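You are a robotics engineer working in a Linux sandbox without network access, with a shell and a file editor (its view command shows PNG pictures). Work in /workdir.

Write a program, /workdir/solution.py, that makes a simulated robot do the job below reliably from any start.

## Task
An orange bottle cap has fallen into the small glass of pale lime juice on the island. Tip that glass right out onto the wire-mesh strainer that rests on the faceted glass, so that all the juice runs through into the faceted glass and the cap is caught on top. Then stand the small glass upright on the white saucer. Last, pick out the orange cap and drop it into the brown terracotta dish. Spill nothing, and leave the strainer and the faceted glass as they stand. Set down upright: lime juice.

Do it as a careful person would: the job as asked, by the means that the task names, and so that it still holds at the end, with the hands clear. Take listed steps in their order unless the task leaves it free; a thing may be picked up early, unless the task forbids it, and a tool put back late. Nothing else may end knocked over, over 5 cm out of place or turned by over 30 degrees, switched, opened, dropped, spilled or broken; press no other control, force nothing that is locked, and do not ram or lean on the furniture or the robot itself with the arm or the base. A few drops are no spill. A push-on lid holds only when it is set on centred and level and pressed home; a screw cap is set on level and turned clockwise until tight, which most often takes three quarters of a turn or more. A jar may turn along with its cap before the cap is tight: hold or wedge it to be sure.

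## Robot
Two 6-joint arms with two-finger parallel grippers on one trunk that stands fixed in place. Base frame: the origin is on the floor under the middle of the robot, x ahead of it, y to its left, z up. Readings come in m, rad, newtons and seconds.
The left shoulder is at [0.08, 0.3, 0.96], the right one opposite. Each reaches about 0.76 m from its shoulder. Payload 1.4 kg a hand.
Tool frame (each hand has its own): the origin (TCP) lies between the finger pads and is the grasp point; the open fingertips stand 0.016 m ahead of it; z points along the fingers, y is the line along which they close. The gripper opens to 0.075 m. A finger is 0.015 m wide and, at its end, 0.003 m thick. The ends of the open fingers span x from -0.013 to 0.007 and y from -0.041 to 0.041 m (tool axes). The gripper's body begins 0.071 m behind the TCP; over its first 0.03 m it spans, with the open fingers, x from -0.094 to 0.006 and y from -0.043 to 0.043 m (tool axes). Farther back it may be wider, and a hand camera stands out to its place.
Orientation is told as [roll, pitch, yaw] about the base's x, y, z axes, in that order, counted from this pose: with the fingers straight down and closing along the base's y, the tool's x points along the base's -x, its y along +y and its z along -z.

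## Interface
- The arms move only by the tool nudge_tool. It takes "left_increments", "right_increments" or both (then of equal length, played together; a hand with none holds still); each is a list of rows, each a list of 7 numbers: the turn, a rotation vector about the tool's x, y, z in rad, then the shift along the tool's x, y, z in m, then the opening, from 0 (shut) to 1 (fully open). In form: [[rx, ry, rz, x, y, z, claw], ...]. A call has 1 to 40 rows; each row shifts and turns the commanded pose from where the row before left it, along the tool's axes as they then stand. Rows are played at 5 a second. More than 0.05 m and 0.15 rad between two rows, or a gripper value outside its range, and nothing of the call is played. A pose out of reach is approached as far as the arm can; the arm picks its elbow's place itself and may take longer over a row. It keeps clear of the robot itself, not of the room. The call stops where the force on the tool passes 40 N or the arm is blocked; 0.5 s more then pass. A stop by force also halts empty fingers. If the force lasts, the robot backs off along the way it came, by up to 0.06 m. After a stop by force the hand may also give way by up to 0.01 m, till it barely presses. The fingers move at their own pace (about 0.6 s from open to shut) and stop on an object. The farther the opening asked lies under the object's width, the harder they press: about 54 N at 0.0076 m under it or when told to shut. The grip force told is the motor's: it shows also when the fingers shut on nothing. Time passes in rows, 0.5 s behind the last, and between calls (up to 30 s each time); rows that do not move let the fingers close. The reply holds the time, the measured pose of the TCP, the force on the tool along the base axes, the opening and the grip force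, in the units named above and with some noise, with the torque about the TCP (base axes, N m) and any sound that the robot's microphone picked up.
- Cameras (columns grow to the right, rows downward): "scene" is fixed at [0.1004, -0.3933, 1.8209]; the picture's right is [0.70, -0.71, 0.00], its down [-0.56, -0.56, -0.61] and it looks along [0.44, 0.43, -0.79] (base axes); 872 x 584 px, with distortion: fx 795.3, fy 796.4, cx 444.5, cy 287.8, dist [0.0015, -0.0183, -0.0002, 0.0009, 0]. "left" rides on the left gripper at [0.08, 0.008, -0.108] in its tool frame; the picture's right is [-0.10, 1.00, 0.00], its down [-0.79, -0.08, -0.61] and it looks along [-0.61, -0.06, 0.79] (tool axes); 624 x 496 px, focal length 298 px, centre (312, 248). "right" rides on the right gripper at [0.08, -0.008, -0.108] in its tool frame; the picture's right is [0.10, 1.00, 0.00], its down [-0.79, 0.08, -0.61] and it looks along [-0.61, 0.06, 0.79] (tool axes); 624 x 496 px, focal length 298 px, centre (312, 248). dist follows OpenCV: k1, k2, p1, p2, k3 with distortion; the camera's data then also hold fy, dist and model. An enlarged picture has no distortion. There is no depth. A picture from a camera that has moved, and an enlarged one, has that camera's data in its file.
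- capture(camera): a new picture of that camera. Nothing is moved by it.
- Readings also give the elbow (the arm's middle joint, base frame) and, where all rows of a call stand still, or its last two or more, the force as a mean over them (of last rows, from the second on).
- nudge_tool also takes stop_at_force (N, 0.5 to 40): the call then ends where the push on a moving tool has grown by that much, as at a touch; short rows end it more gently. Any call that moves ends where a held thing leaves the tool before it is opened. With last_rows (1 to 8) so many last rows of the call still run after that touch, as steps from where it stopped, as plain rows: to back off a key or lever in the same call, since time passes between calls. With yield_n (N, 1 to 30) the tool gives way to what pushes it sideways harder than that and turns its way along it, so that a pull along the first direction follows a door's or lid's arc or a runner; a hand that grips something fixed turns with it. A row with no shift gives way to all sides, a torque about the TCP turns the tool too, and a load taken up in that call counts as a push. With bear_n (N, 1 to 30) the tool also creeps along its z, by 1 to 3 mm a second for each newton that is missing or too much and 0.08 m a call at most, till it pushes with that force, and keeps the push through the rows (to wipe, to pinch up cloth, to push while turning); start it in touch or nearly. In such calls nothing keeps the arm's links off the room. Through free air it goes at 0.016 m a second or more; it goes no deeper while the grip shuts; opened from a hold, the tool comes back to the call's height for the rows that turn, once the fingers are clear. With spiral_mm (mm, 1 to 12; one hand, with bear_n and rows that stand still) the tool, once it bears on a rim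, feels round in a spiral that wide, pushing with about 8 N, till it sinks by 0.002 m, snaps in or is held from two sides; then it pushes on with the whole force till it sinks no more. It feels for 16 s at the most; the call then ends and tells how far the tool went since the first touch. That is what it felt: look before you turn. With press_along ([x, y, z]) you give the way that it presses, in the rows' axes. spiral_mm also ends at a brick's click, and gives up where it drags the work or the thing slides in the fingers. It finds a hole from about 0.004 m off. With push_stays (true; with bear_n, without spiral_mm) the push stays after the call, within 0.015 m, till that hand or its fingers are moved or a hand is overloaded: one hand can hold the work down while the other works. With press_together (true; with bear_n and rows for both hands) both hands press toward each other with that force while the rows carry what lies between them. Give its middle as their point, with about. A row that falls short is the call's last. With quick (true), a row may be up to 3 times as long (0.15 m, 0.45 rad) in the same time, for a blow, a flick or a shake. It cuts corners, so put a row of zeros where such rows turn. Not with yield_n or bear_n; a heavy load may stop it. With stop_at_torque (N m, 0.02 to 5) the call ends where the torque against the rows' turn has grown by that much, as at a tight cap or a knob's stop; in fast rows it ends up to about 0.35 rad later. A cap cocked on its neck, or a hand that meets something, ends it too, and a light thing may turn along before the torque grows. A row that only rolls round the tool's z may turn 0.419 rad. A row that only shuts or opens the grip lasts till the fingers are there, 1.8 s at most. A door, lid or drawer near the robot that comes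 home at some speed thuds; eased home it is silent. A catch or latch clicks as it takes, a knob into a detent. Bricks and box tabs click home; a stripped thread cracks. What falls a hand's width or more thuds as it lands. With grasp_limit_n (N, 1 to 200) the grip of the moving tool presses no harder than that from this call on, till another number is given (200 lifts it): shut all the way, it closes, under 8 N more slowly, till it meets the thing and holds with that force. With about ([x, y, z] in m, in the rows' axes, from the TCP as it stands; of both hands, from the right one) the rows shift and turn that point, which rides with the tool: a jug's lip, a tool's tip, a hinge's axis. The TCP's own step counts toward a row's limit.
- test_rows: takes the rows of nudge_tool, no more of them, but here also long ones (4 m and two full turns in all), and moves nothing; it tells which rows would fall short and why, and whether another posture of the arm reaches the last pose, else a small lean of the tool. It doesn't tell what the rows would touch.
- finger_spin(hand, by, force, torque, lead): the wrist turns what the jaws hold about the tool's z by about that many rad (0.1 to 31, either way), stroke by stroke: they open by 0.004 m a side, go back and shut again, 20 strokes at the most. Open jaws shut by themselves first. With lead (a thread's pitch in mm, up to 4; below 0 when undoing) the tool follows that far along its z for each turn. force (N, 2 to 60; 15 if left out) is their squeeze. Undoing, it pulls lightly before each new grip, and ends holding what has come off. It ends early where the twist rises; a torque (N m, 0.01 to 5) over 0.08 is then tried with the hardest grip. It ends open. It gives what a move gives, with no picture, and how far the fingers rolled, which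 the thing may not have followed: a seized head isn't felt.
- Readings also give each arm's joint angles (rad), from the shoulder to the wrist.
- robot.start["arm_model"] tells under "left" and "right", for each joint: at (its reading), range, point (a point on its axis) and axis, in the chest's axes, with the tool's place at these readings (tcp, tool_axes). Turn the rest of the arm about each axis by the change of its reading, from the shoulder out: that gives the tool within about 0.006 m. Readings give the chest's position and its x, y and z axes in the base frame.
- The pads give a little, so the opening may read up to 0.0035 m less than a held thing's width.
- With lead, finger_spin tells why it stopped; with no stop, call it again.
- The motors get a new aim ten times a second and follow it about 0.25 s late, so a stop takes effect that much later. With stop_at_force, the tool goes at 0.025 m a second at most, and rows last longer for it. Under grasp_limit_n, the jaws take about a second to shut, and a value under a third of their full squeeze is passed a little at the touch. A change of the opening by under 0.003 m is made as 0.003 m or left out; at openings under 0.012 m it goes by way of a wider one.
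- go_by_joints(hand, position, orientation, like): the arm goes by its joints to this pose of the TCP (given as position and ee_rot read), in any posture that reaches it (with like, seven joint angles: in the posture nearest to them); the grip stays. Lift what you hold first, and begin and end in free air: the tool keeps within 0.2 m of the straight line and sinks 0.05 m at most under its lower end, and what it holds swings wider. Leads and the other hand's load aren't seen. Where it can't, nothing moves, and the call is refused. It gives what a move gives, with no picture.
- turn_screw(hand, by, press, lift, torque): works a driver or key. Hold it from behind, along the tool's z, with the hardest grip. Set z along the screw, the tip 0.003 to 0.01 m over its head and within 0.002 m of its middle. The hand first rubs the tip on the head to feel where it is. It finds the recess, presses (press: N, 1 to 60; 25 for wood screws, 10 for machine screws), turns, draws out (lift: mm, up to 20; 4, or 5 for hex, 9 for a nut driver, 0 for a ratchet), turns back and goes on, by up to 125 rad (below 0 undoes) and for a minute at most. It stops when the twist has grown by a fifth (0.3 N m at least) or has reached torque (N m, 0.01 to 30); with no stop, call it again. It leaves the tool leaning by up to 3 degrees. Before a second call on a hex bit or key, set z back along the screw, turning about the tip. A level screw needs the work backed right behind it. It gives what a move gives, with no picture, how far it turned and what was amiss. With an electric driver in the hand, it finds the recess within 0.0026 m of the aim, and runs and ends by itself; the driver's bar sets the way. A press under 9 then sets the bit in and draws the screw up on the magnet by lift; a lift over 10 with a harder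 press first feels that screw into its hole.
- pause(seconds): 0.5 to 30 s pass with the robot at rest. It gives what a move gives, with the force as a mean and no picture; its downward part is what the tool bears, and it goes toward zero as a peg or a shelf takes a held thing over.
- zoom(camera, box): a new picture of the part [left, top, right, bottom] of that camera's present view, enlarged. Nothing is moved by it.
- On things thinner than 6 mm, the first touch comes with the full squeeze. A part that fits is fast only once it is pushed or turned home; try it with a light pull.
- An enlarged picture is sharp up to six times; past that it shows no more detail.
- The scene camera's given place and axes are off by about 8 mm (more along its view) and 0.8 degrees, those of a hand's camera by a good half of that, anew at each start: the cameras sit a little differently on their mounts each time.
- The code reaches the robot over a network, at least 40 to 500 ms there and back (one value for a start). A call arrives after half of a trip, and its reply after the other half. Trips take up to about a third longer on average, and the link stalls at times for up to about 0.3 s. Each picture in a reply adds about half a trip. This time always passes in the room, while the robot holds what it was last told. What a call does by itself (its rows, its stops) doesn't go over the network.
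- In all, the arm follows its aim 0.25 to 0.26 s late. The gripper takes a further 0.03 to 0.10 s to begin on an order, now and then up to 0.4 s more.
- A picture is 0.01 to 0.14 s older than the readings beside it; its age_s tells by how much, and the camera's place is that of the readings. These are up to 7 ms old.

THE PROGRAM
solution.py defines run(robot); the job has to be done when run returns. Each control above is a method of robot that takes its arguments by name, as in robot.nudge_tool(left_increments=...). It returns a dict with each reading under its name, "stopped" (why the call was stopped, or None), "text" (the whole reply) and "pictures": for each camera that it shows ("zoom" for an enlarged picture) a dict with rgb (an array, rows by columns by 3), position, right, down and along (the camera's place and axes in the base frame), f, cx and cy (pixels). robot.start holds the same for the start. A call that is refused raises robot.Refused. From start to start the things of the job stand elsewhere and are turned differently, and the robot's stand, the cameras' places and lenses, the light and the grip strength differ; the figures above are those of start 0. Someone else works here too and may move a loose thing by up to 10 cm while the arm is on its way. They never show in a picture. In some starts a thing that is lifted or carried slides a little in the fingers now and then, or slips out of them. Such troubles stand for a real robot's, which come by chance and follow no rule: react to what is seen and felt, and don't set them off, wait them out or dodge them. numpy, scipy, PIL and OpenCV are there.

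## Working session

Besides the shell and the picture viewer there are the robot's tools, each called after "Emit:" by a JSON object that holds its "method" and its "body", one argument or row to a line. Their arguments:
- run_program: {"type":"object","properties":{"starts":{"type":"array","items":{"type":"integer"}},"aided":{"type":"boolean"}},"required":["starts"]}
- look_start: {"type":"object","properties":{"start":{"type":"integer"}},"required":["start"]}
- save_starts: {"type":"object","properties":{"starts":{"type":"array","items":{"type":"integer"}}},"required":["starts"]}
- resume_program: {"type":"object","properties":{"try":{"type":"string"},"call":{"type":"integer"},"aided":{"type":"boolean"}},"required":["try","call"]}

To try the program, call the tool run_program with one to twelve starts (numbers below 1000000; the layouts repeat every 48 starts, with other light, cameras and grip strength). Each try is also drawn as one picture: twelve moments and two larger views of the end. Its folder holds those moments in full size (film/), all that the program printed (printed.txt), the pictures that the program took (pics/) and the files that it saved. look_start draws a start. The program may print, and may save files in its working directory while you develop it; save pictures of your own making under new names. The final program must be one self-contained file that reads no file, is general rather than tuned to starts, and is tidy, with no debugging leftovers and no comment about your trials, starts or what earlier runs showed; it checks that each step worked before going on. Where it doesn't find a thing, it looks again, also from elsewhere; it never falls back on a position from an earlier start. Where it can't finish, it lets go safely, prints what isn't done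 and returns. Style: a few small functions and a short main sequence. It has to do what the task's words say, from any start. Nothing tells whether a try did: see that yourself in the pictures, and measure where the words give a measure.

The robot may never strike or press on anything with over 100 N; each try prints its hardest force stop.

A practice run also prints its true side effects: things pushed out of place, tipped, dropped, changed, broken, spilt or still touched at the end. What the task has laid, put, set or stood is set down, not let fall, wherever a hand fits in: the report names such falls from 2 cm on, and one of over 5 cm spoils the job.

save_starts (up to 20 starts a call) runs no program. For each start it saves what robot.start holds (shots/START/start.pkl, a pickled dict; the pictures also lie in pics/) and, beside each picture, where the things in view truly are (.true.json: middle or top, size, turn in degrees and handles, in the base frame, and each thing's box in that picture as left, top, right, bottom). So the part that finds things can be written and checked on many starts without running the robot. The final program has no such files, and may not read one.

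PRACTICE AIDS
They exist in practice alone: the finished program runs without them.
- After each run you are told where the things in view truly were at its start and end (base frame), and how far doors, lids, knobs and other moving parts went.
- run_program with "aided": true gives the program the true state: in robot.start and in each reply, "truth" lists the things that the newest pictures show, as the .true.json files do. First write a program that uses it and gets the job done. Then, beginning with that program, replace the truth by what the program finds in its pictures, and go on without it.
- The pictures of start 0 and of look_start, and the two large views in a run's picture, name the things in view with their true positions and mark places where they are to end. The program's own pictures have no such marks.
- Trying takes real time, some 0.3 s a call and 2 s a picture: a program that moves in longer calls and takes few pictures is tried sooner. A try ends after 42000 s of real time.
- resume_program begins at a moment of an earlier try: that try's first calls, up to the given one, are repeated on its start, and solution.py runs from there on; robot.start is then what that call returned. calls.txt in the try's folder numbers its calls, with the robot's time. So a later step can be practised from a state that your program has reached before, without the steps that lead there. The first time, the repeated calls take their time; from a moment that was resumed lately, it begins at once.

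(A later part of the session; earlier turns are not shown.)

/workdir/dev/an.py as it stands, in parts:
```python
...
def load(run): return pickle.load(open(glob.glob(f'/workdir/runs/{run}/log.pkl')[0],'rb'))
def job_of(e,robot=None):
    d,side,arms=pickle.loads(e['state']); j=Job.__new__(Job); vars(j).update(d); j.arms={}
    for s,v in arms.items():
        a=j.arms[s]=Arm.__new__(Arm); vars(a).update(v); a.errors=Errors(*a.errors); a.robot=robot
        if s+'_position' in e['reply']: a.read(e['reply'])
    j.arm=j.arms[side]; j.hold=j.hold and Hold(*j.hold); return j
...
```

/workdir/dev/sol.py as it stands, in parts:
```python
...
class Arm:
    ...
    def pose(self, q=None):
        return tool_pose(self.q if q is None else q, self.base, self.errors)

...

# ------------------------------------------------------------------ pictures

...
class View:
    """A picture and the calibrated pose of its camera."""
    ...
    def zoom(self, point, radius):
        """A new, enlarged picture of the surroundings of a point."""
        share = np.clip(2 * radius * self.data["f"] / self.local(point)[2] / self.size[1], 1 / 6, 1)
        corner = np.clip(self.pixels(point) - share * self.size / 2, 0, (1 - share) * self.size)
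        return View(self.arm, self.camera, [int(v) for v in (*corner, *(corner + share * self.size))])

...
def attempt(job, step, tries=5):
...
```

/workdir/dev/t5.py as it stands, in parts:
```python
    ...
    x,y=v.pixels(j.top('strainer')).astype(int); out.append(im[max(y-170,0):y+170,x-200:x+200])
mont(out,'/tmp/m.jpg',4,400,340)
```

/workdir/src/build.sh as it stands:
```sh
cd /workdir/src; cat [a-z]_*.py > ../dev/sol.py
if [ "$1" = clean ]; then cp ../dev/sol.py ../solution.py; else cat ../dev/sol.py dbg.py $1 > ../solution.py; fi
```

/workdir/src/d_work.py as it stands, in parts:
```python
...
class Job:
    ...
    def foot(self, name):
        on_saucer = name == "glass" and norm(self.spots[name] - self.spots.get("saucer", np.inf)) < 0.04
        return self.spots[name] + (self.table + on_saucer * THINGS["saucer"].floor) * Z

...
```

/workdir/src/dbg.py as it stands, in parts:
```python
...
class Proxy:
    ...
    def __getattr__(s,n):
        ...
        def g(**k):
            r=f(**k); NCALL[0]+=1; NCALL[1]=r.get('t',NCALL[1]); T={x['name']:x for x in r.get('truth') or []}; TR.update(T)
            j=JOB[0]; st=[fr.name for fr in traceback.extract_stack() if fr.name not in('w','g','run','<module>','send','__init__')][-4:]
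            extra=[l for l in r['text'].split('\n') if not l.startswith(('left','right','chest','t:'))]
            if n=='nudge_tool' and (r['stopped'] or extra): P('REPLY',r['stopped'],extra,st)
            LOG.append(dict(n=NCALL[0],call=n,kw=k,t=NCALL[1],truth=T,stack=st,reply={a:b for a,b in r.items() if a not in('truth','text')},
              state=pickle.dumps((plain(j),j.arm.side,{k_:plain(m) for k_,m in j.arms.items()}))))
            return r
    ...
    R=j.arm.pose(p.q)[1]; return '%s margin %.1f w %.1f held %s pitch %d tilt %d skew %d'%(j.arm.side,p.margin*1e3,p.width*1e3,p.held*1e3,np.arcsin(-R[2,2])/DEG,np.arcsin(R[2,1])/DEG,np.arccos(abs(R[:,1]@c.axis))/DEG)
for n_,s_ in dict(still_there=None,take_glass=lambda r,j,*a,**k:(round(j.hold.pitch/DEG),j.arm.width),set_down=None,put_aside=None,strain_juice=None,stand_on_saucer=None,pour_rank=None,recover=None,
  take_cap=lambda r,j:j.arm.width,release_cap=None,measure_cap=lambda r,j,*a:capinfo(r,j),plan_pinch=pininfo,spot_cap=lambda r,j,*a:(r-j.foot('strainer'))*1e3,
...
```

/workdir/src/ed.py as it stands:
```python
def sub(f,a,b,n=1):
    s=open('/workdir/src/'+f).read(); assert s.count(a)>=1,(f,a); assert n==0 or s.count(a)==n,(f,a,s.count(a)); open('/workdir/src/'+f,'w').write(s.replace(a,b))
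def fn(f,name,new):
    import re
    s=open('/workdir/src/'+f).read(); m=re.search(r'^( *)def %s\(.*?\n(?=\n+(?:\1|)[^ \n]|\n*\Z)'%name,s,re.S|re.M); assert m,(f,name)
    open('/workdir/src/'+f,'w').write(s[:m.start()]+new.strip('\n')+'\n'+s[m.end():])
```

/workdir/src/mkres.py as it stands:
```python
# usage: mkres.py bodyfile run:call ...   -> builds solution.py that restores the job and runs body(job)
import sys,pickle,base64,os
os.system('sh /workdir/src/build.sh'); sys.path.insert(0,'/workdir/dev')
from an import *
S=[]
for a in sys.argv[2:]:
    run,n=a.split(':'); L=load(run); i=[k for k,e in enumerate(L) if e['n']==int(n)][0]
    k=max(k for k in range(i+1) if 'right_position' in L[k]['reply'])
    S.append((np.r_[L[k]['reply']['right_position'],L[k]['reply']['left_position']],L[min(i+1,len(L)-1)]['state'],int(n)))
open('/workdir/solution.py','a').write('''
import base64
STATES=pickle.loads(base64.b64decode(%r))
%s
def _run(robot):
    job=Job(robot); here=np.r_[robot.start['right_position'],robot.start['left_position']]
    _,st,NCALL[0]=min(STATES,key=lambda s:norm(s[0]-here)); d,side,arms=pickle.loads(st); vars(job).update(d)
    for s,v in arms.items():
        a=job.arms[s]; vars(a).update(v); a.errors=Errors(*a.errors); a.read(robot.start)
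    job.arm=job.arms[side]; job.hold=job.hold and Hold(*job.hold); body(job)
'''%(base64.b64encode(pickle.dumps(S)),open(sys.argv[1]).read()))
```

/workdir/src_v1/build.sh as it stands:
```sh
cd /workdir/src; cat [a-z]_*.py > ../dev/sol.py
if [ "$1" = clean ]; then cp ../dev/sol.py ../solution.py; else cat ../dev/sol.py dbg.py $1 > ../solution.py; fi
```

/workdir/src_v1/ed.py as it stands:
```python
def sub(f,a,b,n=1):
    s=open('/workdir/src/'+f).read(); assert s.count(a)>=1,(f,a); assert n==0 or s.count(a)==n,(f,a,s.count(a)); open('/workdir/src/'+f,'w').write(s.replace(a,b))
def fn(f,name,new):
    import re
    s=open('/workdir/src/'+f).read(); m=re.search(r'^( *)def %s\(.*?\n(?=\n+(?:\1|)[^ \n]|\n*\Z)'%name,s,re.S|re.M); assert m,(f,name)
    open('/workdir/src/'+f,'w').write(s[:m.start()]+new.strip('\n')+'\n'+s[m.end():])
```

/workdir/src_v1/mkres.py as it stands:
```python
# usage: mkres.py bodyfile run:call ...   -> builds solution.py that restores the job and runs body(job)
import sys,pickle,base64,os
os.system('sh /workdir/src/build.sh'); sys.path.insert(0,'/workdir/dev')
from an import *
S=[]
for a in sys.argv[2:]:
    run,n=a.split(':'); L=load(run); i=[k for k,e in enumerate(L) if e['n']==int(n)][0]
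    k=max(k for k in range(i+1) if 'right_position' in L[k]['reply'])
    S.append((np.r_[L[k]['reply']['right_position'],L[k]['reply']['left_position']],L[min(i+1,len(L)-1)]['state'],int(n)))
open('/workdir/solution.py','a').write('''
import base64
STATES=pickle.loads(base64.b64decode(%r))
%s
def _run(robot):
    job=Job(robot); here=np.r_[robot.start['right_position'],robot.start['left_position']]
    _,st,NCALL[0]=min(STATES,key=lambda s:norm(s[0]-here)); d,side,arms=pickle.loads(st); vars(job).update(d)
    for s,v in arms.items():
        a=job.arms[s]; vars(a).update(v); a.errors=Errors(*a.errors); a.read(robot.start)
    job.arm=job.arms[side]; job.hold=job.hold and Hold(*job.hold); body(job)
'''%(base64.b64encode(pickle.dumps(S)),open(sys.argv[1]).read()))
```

```bash
cd /workdir/dev; python3 - <<'E'
from an import *
for run in ['021_start28','021_start36','021_start44']:
    print('==',run)
    L=load(run); TR={}
    on=False
    for i,e in enumerate(L):
        TR.update(e['truth']); j=job_of(e)
        if e['call']!='nudge_tool': continue
        if not (j.hold or 'take_glass' in e['stack'] and 'grip' in e['stack']): continue
        s=j.arm.side; r=e['reply']; g=e['truth'].get('lime juice glass')
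        p,R=j.arm.pose()
        o='%d t%.0f %s rows%d w%.1f gf%.0f F%s'%(e['n'],e['t'],'/'.join(x[:6] for x in e['stack'][-3:]),len(e['kw'][s+'_increments']),j.arm.width*1e3,r[s+'_grip_force'],np.array(r[s+'_force']))
        if g:
            F=np.array(TR['faceted glass']['centre'])-0.045*Z
            o+=' tilt %d inhand %s'%(g['tilt'],((g['centre']-F+j.foot('strainer')-p)@R*1e3).round())
        if r['stopped']: o+=' STOP '+r['stopped'][:60]
        print(o)
E
```

```text
== 021_start28
47 t80 fetch_/take_g/grip rows3 w58.9 gf22 F[ 1.5 -0.2  0.5] tilt 0 inhand [-5.  0.  6.]
48 t82 fetch_/take_g/play rows5 w58.9 gf21 F[ 0.5 -0.5 -4.6] tilt 2 inhand [-3.  0.  6.]
49 t83 take_g/settle/play rows2 w58.9 gf22 F[-1.3 -0.2 -4.2] tilt 0 inhand [-3. -1.  6.]
50 t86 approa/travel/play rows23 w27.4 gf0 F[ 0.5 -0.6 -0.6] tilt 0 inhand [ 81. -28.  15.] STOP stopped in row 4 (right hand): the held thing left the tool;
69 t117 fetch_/take_g/grip rows3 w58.9 gf22 F[ 1.  -0.2  0.1] tilt 0 inhand [-5.  0.  6.]
70 t119 fetch_/take_g/play rows5 w57.3 gf23 F[ 0.1 -1.9 -1. ] tilt 0 inhand [20. -1.  4.]
71 t124 approa/travel/play rows22 w56.3 gf21 F[-10.3  -2.3  -4.5] tilt 18 inhand [20.  2.  3.]
72 t126 travel/settle/play rows2 w56.3 gf21 F[-11.   -2.3  -5.4] tilt 19 inhand [21.  0.  3.]
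75 t128 strain/follow/play rows8 w56.1 gf23 F[-8.  -3.2 -3.8] tilt 36 inhand [28. -2.  4.]
76 t130 strain/follow/play rows6 w56.1 gf23 F[-13.2  -5.1  -6.4] tilt 51 inhand [26. -1.  3.]
77 t133 strain/follow/play rows12 w56.1 gf23 F[4.6 1.5 0.7] tilt 64 inhand [25.  0.  5.]
78 t136 strain/follow/play rows11 w56.1 gf23 F[8.4 3.7 0.7] tilt 76 inhand [25.  0.  5.]
79 t139 strain/follow/play rows11 w55.9 gf22 F[7.2 3.5 0.5] tilt 88 inhand [25. -0.  5.]
80 t142 strain/follow/play rows10 w55.9 gf22 F[-3.  -1.3 -2.8] tilt 96 inhand [24. -0.  4.]
81 t144 strain/follow/play rows8 w55.9 gf22 F[5.8 2.3 0.3] tilt 103 inhand [24. -0.  5.]
82 t146 strain/follow/play rows8 w55.9 gf22 F[-9.4 -6.8 -4.1] tilt 109 inhand [24. -1.  4.]
83 t148 strain/follow/play rows8 w55.9 gf22 F[5.6 3.2 1.5] tilt 116 inhand [25. -1.  4.]
85 t153 attemp/strain/play rows4 w55.9 gf22 F[-6.2 -4.6 -3.2] tilt 116 inhand [25. -2.  3.]
86 t160 attemp/strain/play rows31 w55.9 gf22 F[14.3  5.8  2. ] tilt 16 inhand [26.  3.  7.]
87 t165 withdr/travel/play rows20 w55.5 gf23 F[ 1.  -1.2 -1.5] tilt 6 inhand [36. -2.  9.]
88 t167 travel/settle/play rows8 w55.5 gf23 F[2.2 1.4 1.9] tilt 14 inhand [36.  3.  8.]
89 t168 travel/settle/play rows2 w55.5 gf22 F[2.2 4.7 3.4] tilt 14 inhand [35.  3.  9.]
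90 t169 travel/settle/play rows2 w55.5 gf22 F[4.4 2.9 2.6] tilt 14 inhand [35.  3.  9.]
94 t171 put_as/travel/play rows5 w55.5 gf23 F[4.8 3.5 3.7] tilt 13 inhand [34.  1.  9.]
95 t172 travel/settle/play rows2 w55.5 gf23 F[-0.7 -0.1  8.8] tilt 11 inhand [33. -1.  8.]
96 t173 travel/settle/play rows2 w55.5 gf23 F[-0.8 -0.8  8.5] tilt 11 inhand [33. -3.  8.]
97 t174 travel/settle/play rows2 w55.5 gf23 F[-0.3  0.2  7.9] tilt 10 inhand [31. -1.  8.]
98 t176 put_as/set_do/play rows9 w55.5 gf23 F[ 2.2  0.  12.1] tilt 11 inhand [30. -3.  7.]
99 t178 set_do/settle/play rows4 w55.5 gf23 F[ 2.3 -0.6 14.3] tilt 5 inhand [24. -4.  5.]
100 t179 set_do/settle/play rows3 w55.5 gf23 F[ 6.1 -1.2 14.9] tilt 6 inhand [23. -4.  7.]
115 t204 fetch_/take_g/grip rows3 w57.4 gf24 F[-0.6 -0.6  0.8] tilt 0 inhand [ 4. -1.  9.]
116 t205 fetch_/take_g/play rows5 w57.4 gf24 F[-0.6 -0.7 -4.7] tilt 2 inhand [6. 1. 9.]
117 t206 take_g/settle/play rows1 w57.4 gf23 F[-0.7  0.9 -2.9] tilt 1 inhand [ 6. -0. 10.]
118 t208 approa/travel/play rows11 w41.5 gf0 F[ 0.7 -0.7 -0.3] tilt 0 inhand [73. 43. 34.] STOP stopped in row 9 (right hand): the held thing left the tool;
135 t235 fetch_/take_g/grip rows3 w57.8 gf24 F[ 2.3 -0.1  0.9] tilt 0 inhand [4. 0. 8.]
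136 t237 fetch_/take_g/play rows5 w57.8 gf23 F[ 0.   1.3 -3.1] tilt 2 inhand [5. 3. 9.]
137 t238 take_g/settle/play rows2 w57.8 gf22 F[ 6.2  1.7 -1.8] tilt 0 inhand [5. 1. 9.]
138 t238 take_g/settle/play rows1 w57.8 gf23 F[ 4.2  1.4 -0.9] tilt 0 inhand [5. 1. 9.]
139 t240 approa/travel/play rows7 w57.8 gf23 F[-7.4  0.6 -5.1] tilt 0 inhand [ 4.  1. 10.]
140 t242 travel/settle/play rows5 w57.8 gf23 F[-11.4  -0.2  -3.8] tilt 1 inhand [ 4. -1. 10.]
143 t244 stand_/set_do/play rows6 w57.8 gf23 F[ 6.4 -0.1  1.8] tilt 1 inhand [ 5.  1. 10.]
144 t245 set_do/settle/play rows1 w57.8 gf23 F[-0.7 -0.9 -1.8] tilt 0 inhand [5. 1. 9.]
145 t246 set_do/settle/play rows1 w57.8 gf22 F[13.9  1.2  1.6] tilt 0 inhand [ 5.  3. 10.]
== 021_start36
39 t73 fetch_/take_g/grip rows3 w58.5 gf26 F[ 2.2 -0.4  0.6] tilt 0 inhand [-2.  1.  2.]
40 t75 fetch_/take_g/play rows5 w56.7 gf26 F[-0.8  0.9 -6.2] tilt 0 inhand [21.  1. -2.]
41 t80 approa/travel/play rows19 w56.4 gf24 F[-1.3 -5.7 -5.5] tilt 22 inhand [23.  0. -1.]
42 t83 travel/settle/play rows12 w56.4 gf24 F[-1.6 -7.1 -5.5] tilt 18 inhand [23. -0. -2.]
45 t86 strain/follow/play rows8 w56.4 gf24 F[-0.2  1.  -2.9] tilt 37 inhand [25.  0. -2.]
46 t88 strain/follow/play rows6 w56.4 gf24 F[-0.9  1.3 -0.8] tilt 53 inhand [24. -1. -1.]
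47 t91 strain/follow/play rows12 w56.4 gf24 F[2.6 2.9 1.7] tilt 66 inhand [23. -1. -1.]
48 t94 strain/follow/play rows11 w56.4 gf24 F[1.6 1.  2. ] tilt 78 inhand [22. -1. -1.]
49 t96 strain/follow/play rows11 w56.2 gf24 F[-2.2 -0.4 -0.2] tilt 90 inhand [23. -1. -1.]
50 t99 strain/follow/play rows10 w56.2 gf23 F[0.6 0.5 1. ] tilt 98 inhand [22. -1. -1.]
51 t102 strain/follow/play rows12 w56.2 gf24 F[-3.5  1.  -2.2] tilt 108 inhand [22. -1. -1.]
52 t105 strain/follow/play rows12 w56.2 gf23 F[-0.7  0.  -0.6] tilt 118 inhand [22. -0. -1.]
53 t108 strain/follow/play rows12 w56.2 gf23 F[-2.9  0.3 -1.7] tilt 128 inhand [22. -1. -1.]
55 t114 attemp/strain/play rows5 w55.9 gf22 F[-2.   1.4 -3.8] tilt 124 inhand [23. -1.  0.]
56 t121 attemp/strain/play rows34 w55.9 gf22 F[0.7 0.3 1. ] tilt 11 inhand [25. -1.  1.]
57 t126 withdr/travel/play rows21 w55.4 gf24 F[2.3 2.7 1.4] tilt 1 inhand [29.  1.  2.]
58 t129 travel/settle/play rows10 w55.4 gf23 F[-1.4  2.   4.5] tilt 19 inhand [27.  1.  1.]
59 t130 travel/settle/play rows2 w55.4 gf23 F[4.9 0.6 1.3] tilt 19 inhand [27.  1.  1.]
60 t131 travel/settle/play rows1 w55.4 gf24 F[-3.1  0.7  4.2] tilt 19 inhand [26.  0.  1.]
64 t133 put_as/travel/play rows2 w55.4 gf24 F[4.7 0.3 2.1] tilt 19 inhand [27. -1.  2.]
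65 t134 travel/settle/play rows1 w55.4 gf23 F[-1.6  1.8  3.6] tilt 19 inhand [26.  2.  1.]
66 t135 travel/settle/play rows1 w55.4 gf24 F[4.7 0.4 4.3] tilt 20 inhand [26. -0.  2.]
67 t136 travel/settle/play rows1 w55.4 gf24 F[ 2.3 -2.   8.2] tilt 20 inhand [25. -1.  2.]
68 t138 put_as/set_do/play rows9 w55.4 gf24 F[-0.7  1.  11.7] tilt 16 inhand [22.  2. -2.]
69 t140 set_do/settle/play rows4 w55.4 gf24 F[-0.1  0.1 12.1] tilt 11 inhand [19. -1. -2.]
70 t141 set_do/settle/play rows3 w55.4 gf24 F[ 3.2 -0.2 13. ] tilt 14 inhand [14. -1. -0.]
95 t172 fetch_/take_g/grip rows3 w56.9 gf24 F[ 1.9 -0.5  0. ] tilt 0 inhand [10.  0.  8.]
96 t174 fetch_/take_g/play rows4 w56.9 gf25 F[ 1.1  0.2 -3.8] tilt 0 inhand [13. -0. 10.]
97 t174 take_g/settle/play rows1 w56.7 gf24 F[-0.4  0.6 -2.7] tilt 1 inhand [13.  2.  9.]
98 t178 approa/travel/play rows11 w56.7 gf25 F[-7.9 -1.8 -4.7] tilt 1 inhand [10. -2.  7.]
99 t179 travel/settle/play rows5 w56.7 gf24 F[1.2 0.3 0.6] tilt 1 inhand [10. -1.  7.]
102 t182 stand_/set_do/play rows6 w56.7 gf25 F[ 0.5 -0.3  1.7]
103 t182 set_do/settle/play rows1 w56.7 gf24 F[ 2.5 -0.4  1.5]
104 t183 set_do/settle/play rows1 w56.7 gf25 F[ 2.4 -0.2  3.4]
== 021_start44
43 t82 fetch_/take_g/grip rows3 w58.3 gf23 F[-0.1 -0.2  0.7] tilt 0 inhand [-3. -3.  4.]
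44 t84 fetch_/take_g/play rows5 w58.3 gf22 F[-1.2  0.2 -3.2] tilt 2 inhand [-2. -2.  4.]
45 t85 take_g/settle/play rows1 w58.3 gf22 F[ 0.6 -1.1 -4.5] tilt 1 inhand [-2. -3.  4.]
46 t89 approa/travel/play rows13 w58.1 gf22 F[-1.9 -2.3 -2.9] tilt 19 inhand [-2. -1.  4.]
47 t93 travel/settle/play rows12 w58.1 gf22 F[-5.9 -4.6 -5.5] tilt 20 inhand [-4. -0.  3.]
48 t94 travel/settle/play rows1 w58.1 gf22 F[6.2 2.5 2.1] tilt 20 inhand [-2. -0.  3.]
51 t97 strain/follow/play rows8 w58.1 gf22 F[-9.5 -5.7 -7.5] tilt 39 inhand [-2.  1.  1.]
52 t99 strain/follow/play rows6 w58.1 gf22 F[-6.4 -2.  -4.9] tilt 55 inhand [-3.  0.  2.]
53 t102 strain/follow/play rows12 w58.1 gf22 F[3.3 1.4 1.8] tilt 67 inhand [-3.  1.  1.]
54 t105 strain/follow/play rows11 w58.1 gf22 F[4.7 1.5 3.1] tilt 79 inhand [-4.  0.  2.]
55 t108 strain/follow/play rows11 w57.8 gf22 F[0.4 0.4 1. ] tilt 91 inhand [-3.  1.  2.]
56 t111 strain/follow/play rows10 w57.8 gf22 F[-5.5  0.1 -2.3] tilt 99 inhand [-2.  1.  1.]
57 t114 strain/follow/play rows12 w57.8 gf22 F[-9.9 -0.7 -5.3] tilt 110 inhand [-2.  1.  0.]
58 t118 strain/follow/play rows12 w57.8 gf22 F[-3.2  1.5 -1.3] tilt 119 inhand [-2.  1.  1.]
59 t121 strain/follow/play rows12 w57.8 gf21 F[0.4 1.4 0.2] tilt 129 inhand [-1.  1.  1.]
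61 t126 attemp/strain/play rows5 w57.8 gf22 F[-5.5  0.2 -3. ] tilt 130 inhand [-1.  1.  2.]
62 t135 attemp/strain/play rows35 w57.6 gf22 F[4.2 3.3 1.6] tilt 22 inhand [ 1. -1.  7.]
63 t139 withdr/travel/play rows15 w57.6 gf22 F[3.9 3.  1.4] tilt 16 inhand [3. 1. 5.]
64 t141 travel/settle/play rows8 w57.6 gf22 F[-1.1  1.4  3.1] tilt 1 inhand [ 3. -0.  5.]
65 t142 travel/settle/play rows1 w57.6 gf22 F[ 2.9  0.6 -1. ] tilt 1 inhand [ 3. -1.  5.]
69 t146 put_as/travel/play rows8 w57.6 gf22 F[0.6 1.4 2.5] tilt 1 inhand [ 3. -1.  4.]
70 t148 put_as/set_do/play rows6 w57.6 gf22 F[-1.  -0.1  4.5] tilt 1 inhand [ 1. -2.  5.]
71 t149 set_do/settle/play rows1 w57.6 gf21 F[-0.9 -0.4  3.7] tilt 1 inhand [ 1. -2.  5.]
72 t150 set_do/settle/play rows1 w57.6 gf22 F[0.  0.2 3. ] tilt 1 inhand [ 1. -2.  5.]
91 t178 fetch_/take_g/grip rows3 w58.3 gf22 F[ 0.2 -0.1  1.5] tilt 0 inhand [ 5. -0.  7.]
92 t180 fetch_/take_g/play rows5 w58.3 gf21 F[ 1.5  0.4 -3.1] tilt 2 inhand [ 5. -1.  8.]
93 t181 take_g/settle/play rows1 w58.3 gf22 F[ 0.8  0.2 -1.2] tilt 1 inhand [5. 0. 7.]
94 t183 approa/travel/play rows13 w38.6 gf0 F[-0.8  0.6  0. ] tilt 0 inhand [58. 33. 16.] STOP stopped in row 6 (right hand): the held thing left the tool;
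112 t209 fetch_/take_g/grip rows3 w57.4 gf22 F[-1.3  0.3 -0.3] tilt 0 inhand [6. 1. 6.]
113 t211 fetch_/take_g/play rows5 w57.4 gf22 F[ 0.1 -0.1 -6. ] tilt 2 inhand [ 6. -1.  7.]
114 t212 take_g/settle/play rows1 w57.4 gf22 F[-0.7 -1.5 -1.9] tilt 1 inhand [6. 0. 7.]
115 t215 approa/travel/play rows11 w33.6 gf0 F[2.  0.6 0. ] tilt 92 inhand [ 58. 112.  64.] STOP stopped in row 9 (right hand): the held thing left the tool;
135 t245 fetch_/take_g/grip rows3 w0.0 gf0 F[0.5 0.4 1.1] tilt 92 inhand [ 30. 173.  -9.]
153 t273 fetch_/take_g/grip rows3 w0.0 gf5 F[0.7 0.9 1.5] tilt 92 inhand [ 31. 174.  -9.]
170 t300 fetch_/take_g/grip rows3 w0.0 gf18 F[-1.3  0.7  0.9] tilt 92 inhand [ 31. 174. -10.]
```

```bash
cd /workdir/dev; cat > v1.py <<'E'
from an import *
ims=[]
for run in ['021_start28','021_start36','021_start44','021_start1']:
    L=load(run); k=0
    for e in L:
        j=job_of(e)
        if not j.hold or e['call']!='nudge_tool': continue
        pics=e['reply'].get('pictures') or {}
        st=e['stack']
        nxt=L[e['n']]['stack'] if e['n']<len(L) else []
        if ('take_glass' in st and 'take_glass' not in nxt) or ('still_there' in nxt):
            print(run,e['n'],list(pics))
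            if j.arm.side in pics and k<4:
                k+=1; im=pics[j.arm.side]['rgb'][60:420,130:500].copy(); cv2.putText(im,run[9:]+':%d'%e['n'],(5,20),0,0.6,(255,0,0),2); ims.append(im)
while len(ims)%4: ims.append(ims[0]*0)
if ims: cv2.imwrite('/tmp/m.jpg',np.vstack([np.hstack(ims[i:i+4]) for i in range(0,len(ims),4)])[...,::-1])
E
python3 v1.py
```

```text
021_start28 49 []
021_start28 70 []
021_start28 72 []
021_start28 117 []
021_start28 138 []
021_start28 140 []
021_start36 40 []
021_start36 42 []
021_start36 97 []
021_start36 99 []
021_start44 45 []
021_start44 48 []
021_start44 93 []
021_start44 114 []
021_start1 40 []
021_start1 42 []
021_start1 83 []
021_start1 85 []
```

```bash
cd /workdir/dev; python3 - <<'E'
from an import *
for run,a,b in [('021_start44',72,92),('021_start28',33,48)]:
    for e in load(run)[a:b]: print(e['n'],e['call'][:5],'/'.join(x[:8] for x in e['stack'][-3:]),end=' | ')
    print()
E
cd ../src; python3 - <<'E'
from ed import *
sub('dbg.py',"""            extra=[l for l in r['text'].split('\\n') if not l.startswith(('left','right','chest','t:'))]
""","""            extra=[l for l in r['text'].split('\\n') if not l.startswith(('left','right','chest','t:')) and 'so far' not in l and 'stopped in' not in l]
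""")
E
grep -h REPLY ../runs/021*/dbg.txt | grep -v "so far" | cut -c1-260 | head -20
```

```text
73 nudge put_asid/set_down/grip | 74 nudge put_asid/set_down/play | 75 nudge withdraw/travel/play | 76 nudge travel/settle/play | 77 captu set_down/locate/look_aro | 78 zoom locate/search/zoom | 79 nudge approach/travel/play | 80 nudge travel/settle/play | 81 nudge travel/settle/play | 82 captu take_gla/approach/still_th | 83 zoom approach/still_th/zoom | 84 nudge take_gla/follow/play | 85 nudge take_gla/follow/play | 86 nudge take_gla/follow/play | 87 nudge take_gla/follow/play | 88 nudge take_gla/settle/play | 89 nudge take_gla/settle/play | 90 nudge take_gla/settle/play | 91 nudge fetch_gl/take_gla/grip | 92 nudge fetch_gl/take_gla/play | 
34 captu survey/locate/look_aro | 35 zoom locate/search/zoom | 36 captu survey/locate/look_aro | 37 zoom locate/search/zoom | 38 nudge approach/travel/play | 39 nudge travel/settle/play | 40 captu take_gla/approach/still_th | 41 zoom approach/still_th/zoom | 42 nudge take_gla/follow/play | 43 nudge take_gla/follow/play | 44 nudge take_gla/follow/play | 45 nudge take_gla/follow/play | 46 nudge take_gla/settle/play | 47 nudge fetch_gl/take_gla/grip | 48 nudge fetch_gl/take_gla/play | 
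[199 319s] REPLY stopped in row 1 (left hand): the held thing left the tool; the commanded pose is now the measured one ['stopped in row 1 (left hand): the held thing left the tool; the commanded pose is now the measured one'] ['attempt', 'practice', 'take_cap
[50 86s] REPLY stopped in row 4 (right hand): the held thing left the tool; the commanded pose is now the measured one ['stopped in row 4 (right hand): the held thing left the tool; the commanded pose is now the measured one'] ['strain_juice', 'approach', 'tra
[118 208s] REPLY stopped in row 9 (right hand): the held thing left the tool; the commanded pose is now the measured one ['stopped in row 9 (right hand): the held thing left the tool; the commanded pose is now the measured one'] ['stand_on_saucer', 'approach',
[158 292s] REPLY stopped in row 1 (left hand): the held thing left the tool; the commanded pose is now the measured one ['stopped in row 1 (left hand): the held thing left the tool; the commanded pose is now the measured one'] ['_run_code', 'attempt', 'practic
[185 340s] REPLY stopped in row 5 (left hand): the held thing left the tool; the commanded pose is now the measured one ['stopped in row 5 (left hand): the held thing left the tool; the commanded pose is now the measured one'] ['attempt', 'practice', 'take_cap
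[94 183s] REPLY stopped in row 6 (right hand): the held thing left the tool; the commanded pose is now the measured one ['stopped in row 6 (right hand): the held thing left the tool; the commanded pose is now the measured one'] ['stand_on_saucer', 'approach', 
[115 215s] REPLY stopped in row 9 (right hand): the held thing left the tool; the commanded pose is now the measured one ['stopped in row 9 (right hand): the held thing left the tool; the commanded pose is now the measured one'] ['stand_on_saucer', 'approach',
```

```bash
cd /workdir/src; cat > body3.py <<'E'
GLASS_FORCE=200
_travel=travel
def shots(job):
    arm=job.arm; View(arm,arm.side); View(arm,'scene').zoom(arm.pose()[0],0.08)
def travel(job,goal):
    if job.hold: shots(job)
    _travel(job,goal)
    if job.hold: shots(job)
def body(job):
    job.calibrated=True
    if NCALL[0]<60: attempt(job,strain_juice,3)
    attempt(job,stand_on_saucer,3)
E
python3 mkres.py body3.py 021_start44:78 021_start28:37 021_start36:40
```

```text
(no output)
```

Emit:
{"method": "resume_program", "body": {
  "try": "021_start44",
  "call": 78,
  "aided": true
}}

```text
start 44: the program ran to its end; ended at 241 s after 61 calls; force stops 0; side effects: lime glass tipped; picture: runs/022_start44/film.png
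truly, at the start (base frame, m): lime juice glass middle [0.44, -0.337, 0.953], turned -128.0 degrees; faceted glass middle [0.588, -0.159, 0.962], turned -164.0 degrees; salt saucer top [0.493, -0.538, 0.923], turned -100.0 degrees; bottle cap middle [0.439, -0.337, 0.935], turned -128.0 degrees; terracotta dish middle [0.749, 0.053, 0.937], turned 40.0 degrees; saucer middle [0.493, -0.538, 0.927], turned -100.0 degrees; right island unit drawer middle [0.336, -0.739, 0.78], slid to 0.0 (shut 0.0, open 0.475); lime half middle [0.487, -0.826, 0.948], turned -128.0 degrees
truly, at the end (base frame, m): lime juice glass middle [0.597, -0.293, 0.947], turned -115.0 degrees; faceted glass middle [0.588, -0.159, 0.962], turned -164.0 degrees; salt saucer top [0.493, -0.538, 0.923], turned -100.0 degrees; bottle cap middle [0.587, -0.168, 0.994], turned -113.0 degrees; terracotta dish middle [0.749, 0.053, 0.937], turned 40.0 degrees; saucer middle [0.493, -0.538, 0.927], turned -100.0 degrees; martini glass middle [0.676, -0.703, 1.0], turned 32.0 degrees; lime half middle [0.487, -0.826, 0.948], turned -128.0 degrees; lime half middle [0.44, -0.862, 0.948], turned -48.0 degrees; shaker strainer top middle [0.78, -0.563, 0.954], turned -128.0 degrees; shaker cap middle [0.78, -0.563, 1.003], turned -128.0 degrees; lime half middle [0.493, -0.907, 0.948], turned -88.0 degrees; cutting board middle [0.608, -0.877, 0.925], turned -127.0 degrees; martini glass middle [0.77, -0.771, 1.0], turned -148.0 degrees; tea strainer middle [0.624, -0.194, 1.009], turned 136.0 degrees; lime wheel middle [0.544, -0.948, 0.935], turned -128.0 degrees
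truly, parts that move: right island unit drawer slides from 0 (shut) to 475 (open) mm: 0 at the start, 0 to 0 on the way, 0 at the end; right middle island unit door turns from 0 (shut) to 108 (open) degrees: 0 at the start, 0 to 0 on the way, 0 at the end
Trouble: stopped in row 6 (right hand): the held thing left the tool; the commanded pose is now the measured one.
Trouble: stopped in row 8 (right hand): the held thing left the tool; the commanded pose is now the measured one.
Trouble: the fingers missed the glass.
```

Emit:
{"method": "resume_program", "body": {
  "try": "021_start28",
  "call": 37,
  "aided": true
}}

```text
start 28: the program ran to its end; ended at 260 s after 152 calls; force stops 0; side effects: spilled 4 ml or g; something was spilt; picture: runs/023_start28/film.png
truly, at the start (base frame, m): lime juice glass middle [0.567, -0.148, 0.959], turned -87.0 degrees; faceted glass middle [0.663, 0.021, 0.968], turned 28.0 degrees; salt saucer top [0.7, -0.274, 0.929], turned 0.0 degrees; terracotta dish middle [0.58, 0.177, 0.942], turned -142.0 degrees; saucer middle [0.7, -0.274, 0.933], turned 0.0 degrees; right island unit drawer middle [0.754, -0.519, 0.786], slid to 0.0 (shut 0.0, open 0.475); tea strainer middle [0.622, 0.047, 1.014], turned -32.0 degrees; left middle island unit door middle [0.518, 0.194, 0.515], turned to 0.0 degrees (shut 0.0, open 108.0); right middle island unit door middle [0.533, -0.094, 0.515], turned to 0.0 degrees (shut 0.0, open 108.0)
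truly, at the end (base frame, m): lime juice glass middle [0.703, -0.274, 0.965], turned -96.0 degrees; faceted glass middle [0.663, 0.021, 0.968], turned 28.0 degrees; salt saucer top [0.7, -0.274, 0.929], turned 0.0 degrees; bottle cap middle [0.666, 0.024, 1.0], turned 102.0 degrees; terracotta dish middle [0.58, 0.177, 0.942], turned -142.0 degrees
truly, parts that move: right island unit drawer slides from 0 (shut) to 475 (open) mm: 0 at the start, 0 to 0 on the way, 0 at the end; left middle island unit door turns from 0 (shut) to 108 (open) degrees: 0 at the start, 0 to 0 on the way, 0 at the end; right middle island unit door turns from 0 (shut) to 108 (open) degrees: 0 at the start, 0 to 0 on the way, 0 at the end
Trouble: stopped in row 4 (right hand): the held thing left the tool; the commanded pose is now the measured one.
Trouble: stopped in row 9 (right hand): the held thing left the tool; the commanded pose is now the measured one.
```

```bash
cd /workdir/dev; cat > an9.py <<'E'
from an import *
def show(run,a=0,b=9999):
    L=load(run); TR={}
    for i,e in enumerate(L):
        TR.update(e['truth']); j=job_of(e)
        if e['call']!='nudge_tool' or not a<=e['n']<=b: continue
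        if not (j.hold or 'take_glass' in e['stack'] and 'grip' in e['stack']): continue
        s=j.arm.side; r=e['reply']; g=e['truth'].get('lime juice glass')
        p,R=j.arm.pose()
        o='%d t%.1f %s r%d w%.1f tcp%s'%(e['n'],e['t'],'/'.join(x[:6] for x in e['stack'][-2:]),len(e['kw'][s+'_increments']),j.arm.width*1e3,((p-j.foot('strainer'))*1e3).round().astype(int))
        if g:
            F=np.array(TR['faceted glass']['centre'])-0.045*Z
            o+=' tilt %d inhand %s'%(g['tilt'],((g['centre']-F+j.foot('strainer')-p)@R*1e3).round().astype(int))
        if r['stopped']: o+=' STOP '+r['stopped'][11:18]+' at %s'%((g['centre']-F)*1e3).round()
        print(o)
if __name__=='__main__': show(sys.argv[1],*map(int,sys.argv[2:]))
E
python3 an9.py 022_start44; python3 an9.py 023_start28 0 95;  python3 an9.py 023_start28 130 160
cat > v1.py <<'E'
from an import *
ims=[]
for run in sys.argv[1:]:
    for e in load(run):
        if 'shots' in e['stack'] and e['kw']['camera']!='scene' or 'shots' in e['stack'] and e['call']=='zoom':
            im=list(e['reply']['pictures'].values())[0]['rgb']; h,w=im.shape[:2]
            im=cv2.resize(im[:,(w-h)//2:(w+h)//2] if e['call']=='zoom' else im[90:390,162:462],(300,300),interpolation=cv2.INTER_AREA).copy()
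            cv2.putText(im,run[9:]+':%d'%e['n'],(5,20),0,0.6,(255,0,0),2); ims.append(im)
ims=ims[:24]
while len(ims)%6: ims.append(ims[0]*0)
cv2.imwrite('/tmp/m.jpg',np.vstack([np.hstack(ims[i:i+6]) for i in range(0,len(ims),6)])[...,::-1])
E
python3 v1.py 023_start28 022_start44
```

```text
90 t175.8 take_g/grip r3 w58.1 tcp[-151 -178   45] tilt 0 inhand [7 0 7]
91 t177.6 take_g/play r5 w58.1 tcp[-156 -179   64] tilt 2 inhand [8 0 7]
92 t178.6 settle/play r1 w58.1 tcp[-153 -178   71] tilt 1 inhand [7 0 8]
96 t182.7 travel/play r13 w0.0 tcp[-132 -244   94] tilt 0 inhand [59 22 15] STOP row 6 ( at [-142. -218.   36.]
115 t208.7 take_g/grip r3 w57.4 tcp[-145 -217   45] tilt 0 inhand [6 0 7]
116 t210.5 take_g/play r5 w57.4 tcp[-147 -216   66] tilt 1 inhand [6 0 8]
117 t211.6 settle/play r1 w57.4 tcp[-145 -217   69] tilt 0 inhand [6 0 7]
121 t215.9 travel/play r9 w0.0 tcp[-107 -291  146] tilt 92 inhand [102 128  65] STOP row 8 ( at [ -16. -194.   30.]
139 t241.0 take_g/grip r3 w0.0 tcp[-124 -392   51] tilt 92 inhand [ 31 290  -9]
48 t79.9 take_g/grip r3 w58.5 tcp[-102 -169   34] tilt 0 inhand [-3  1  6]
49 t81.5 take_g/play r5 w58.5 tcp[-107 -169   42] tilt 3 inhand [-2  0  6]
50 t82.5 settle/play r2 w58.5 tcp[-102 -169   57] tilt 1 inhand [-1  2  5]
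54 t85.2 travel/play r23 w0.0 tcp[-111 -129  122] tilt 0 inhand [ 85 -30  12] STOP row 4 ( at [-100. -157.   36.]
74 t116.1 take_g/grip r3 w58.7 tcp[-105 -157   33] tilt 0 inhand [-4 -1  5]
75 t117.7 take_g/play r5 w57.1 tcp[-108 -156   52] tilt 0 inhand [15  0  5]
76 t118.5 settle/play r1 w56.9 tcp[-107 -156   54] tilt 0 inhand [17  0  4]
77 t119.3 settle/play r1 w56.9 tcp[-106 -157   55] tilt 1 inhand [15  1  5]
81 t125.2 travel/play r22 w56.3 tcp[  9 -49 161] tilt 17 inhand [16  1  6]
82 t126.0 settle/play r1 w56.3 tcp[ 10 -46 165] tilt 18 inhand [17  0  5]
83 t126.8 settle/play r1 w56.3 tcp[ 11 -49 163] tilt 18 inhand [17  1  5]
89 t129.7 follow/play r8 w56.1 tcp[ 15 -57 145] tilt 36 inhand [21 -2  5]
90 t131.4 follow/play r6 w56.1 tcp[ 15 -59 127] tilt 50 inhand [20  0  7]
91 t134.4 follow/play r12 w56.1 tcp[ 16 -58 136] tilt 64 inhand [19  1  7]
92 t137.2 follow/play r11 w56.1 tcp[ 15 -56 143] tilt 75 inhand [18  0  7]
93 t140.1 follow/play r11 w55.9 tcp[ 15 -54 147] tilt 88 inhand [19 -1  6]
94 t142.7 follow/play r10 w55.9 tcp[ 12 -51 153] tilt 95 inhand [18  0  7]
95 t144.9 follow/play r8 w55.9 tcp[ 11 -46 157] tilt 102 inhand [19 -1  6]
142 t205.0 take_g/grip r3 w57.1 tcp[ -94 -157   44] tilt 0 inhand [4 0 9]
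143 t206.6 take_g/play r5 w57.1 tcp[ -97 -157   60] tilt 2 inhand [ 6 -1  9]
144 t207.4 settle/play r1 w57.1 tcp[ -94 -156   73] tilt 0 inhand [6 0 9]
148 t211.0 travel/play r11 w0.0 tcp[ -21 -261  115] tilt 0 inhand [73 49 31] STOP row 9 ( at [ -35. -213.   36.]
```

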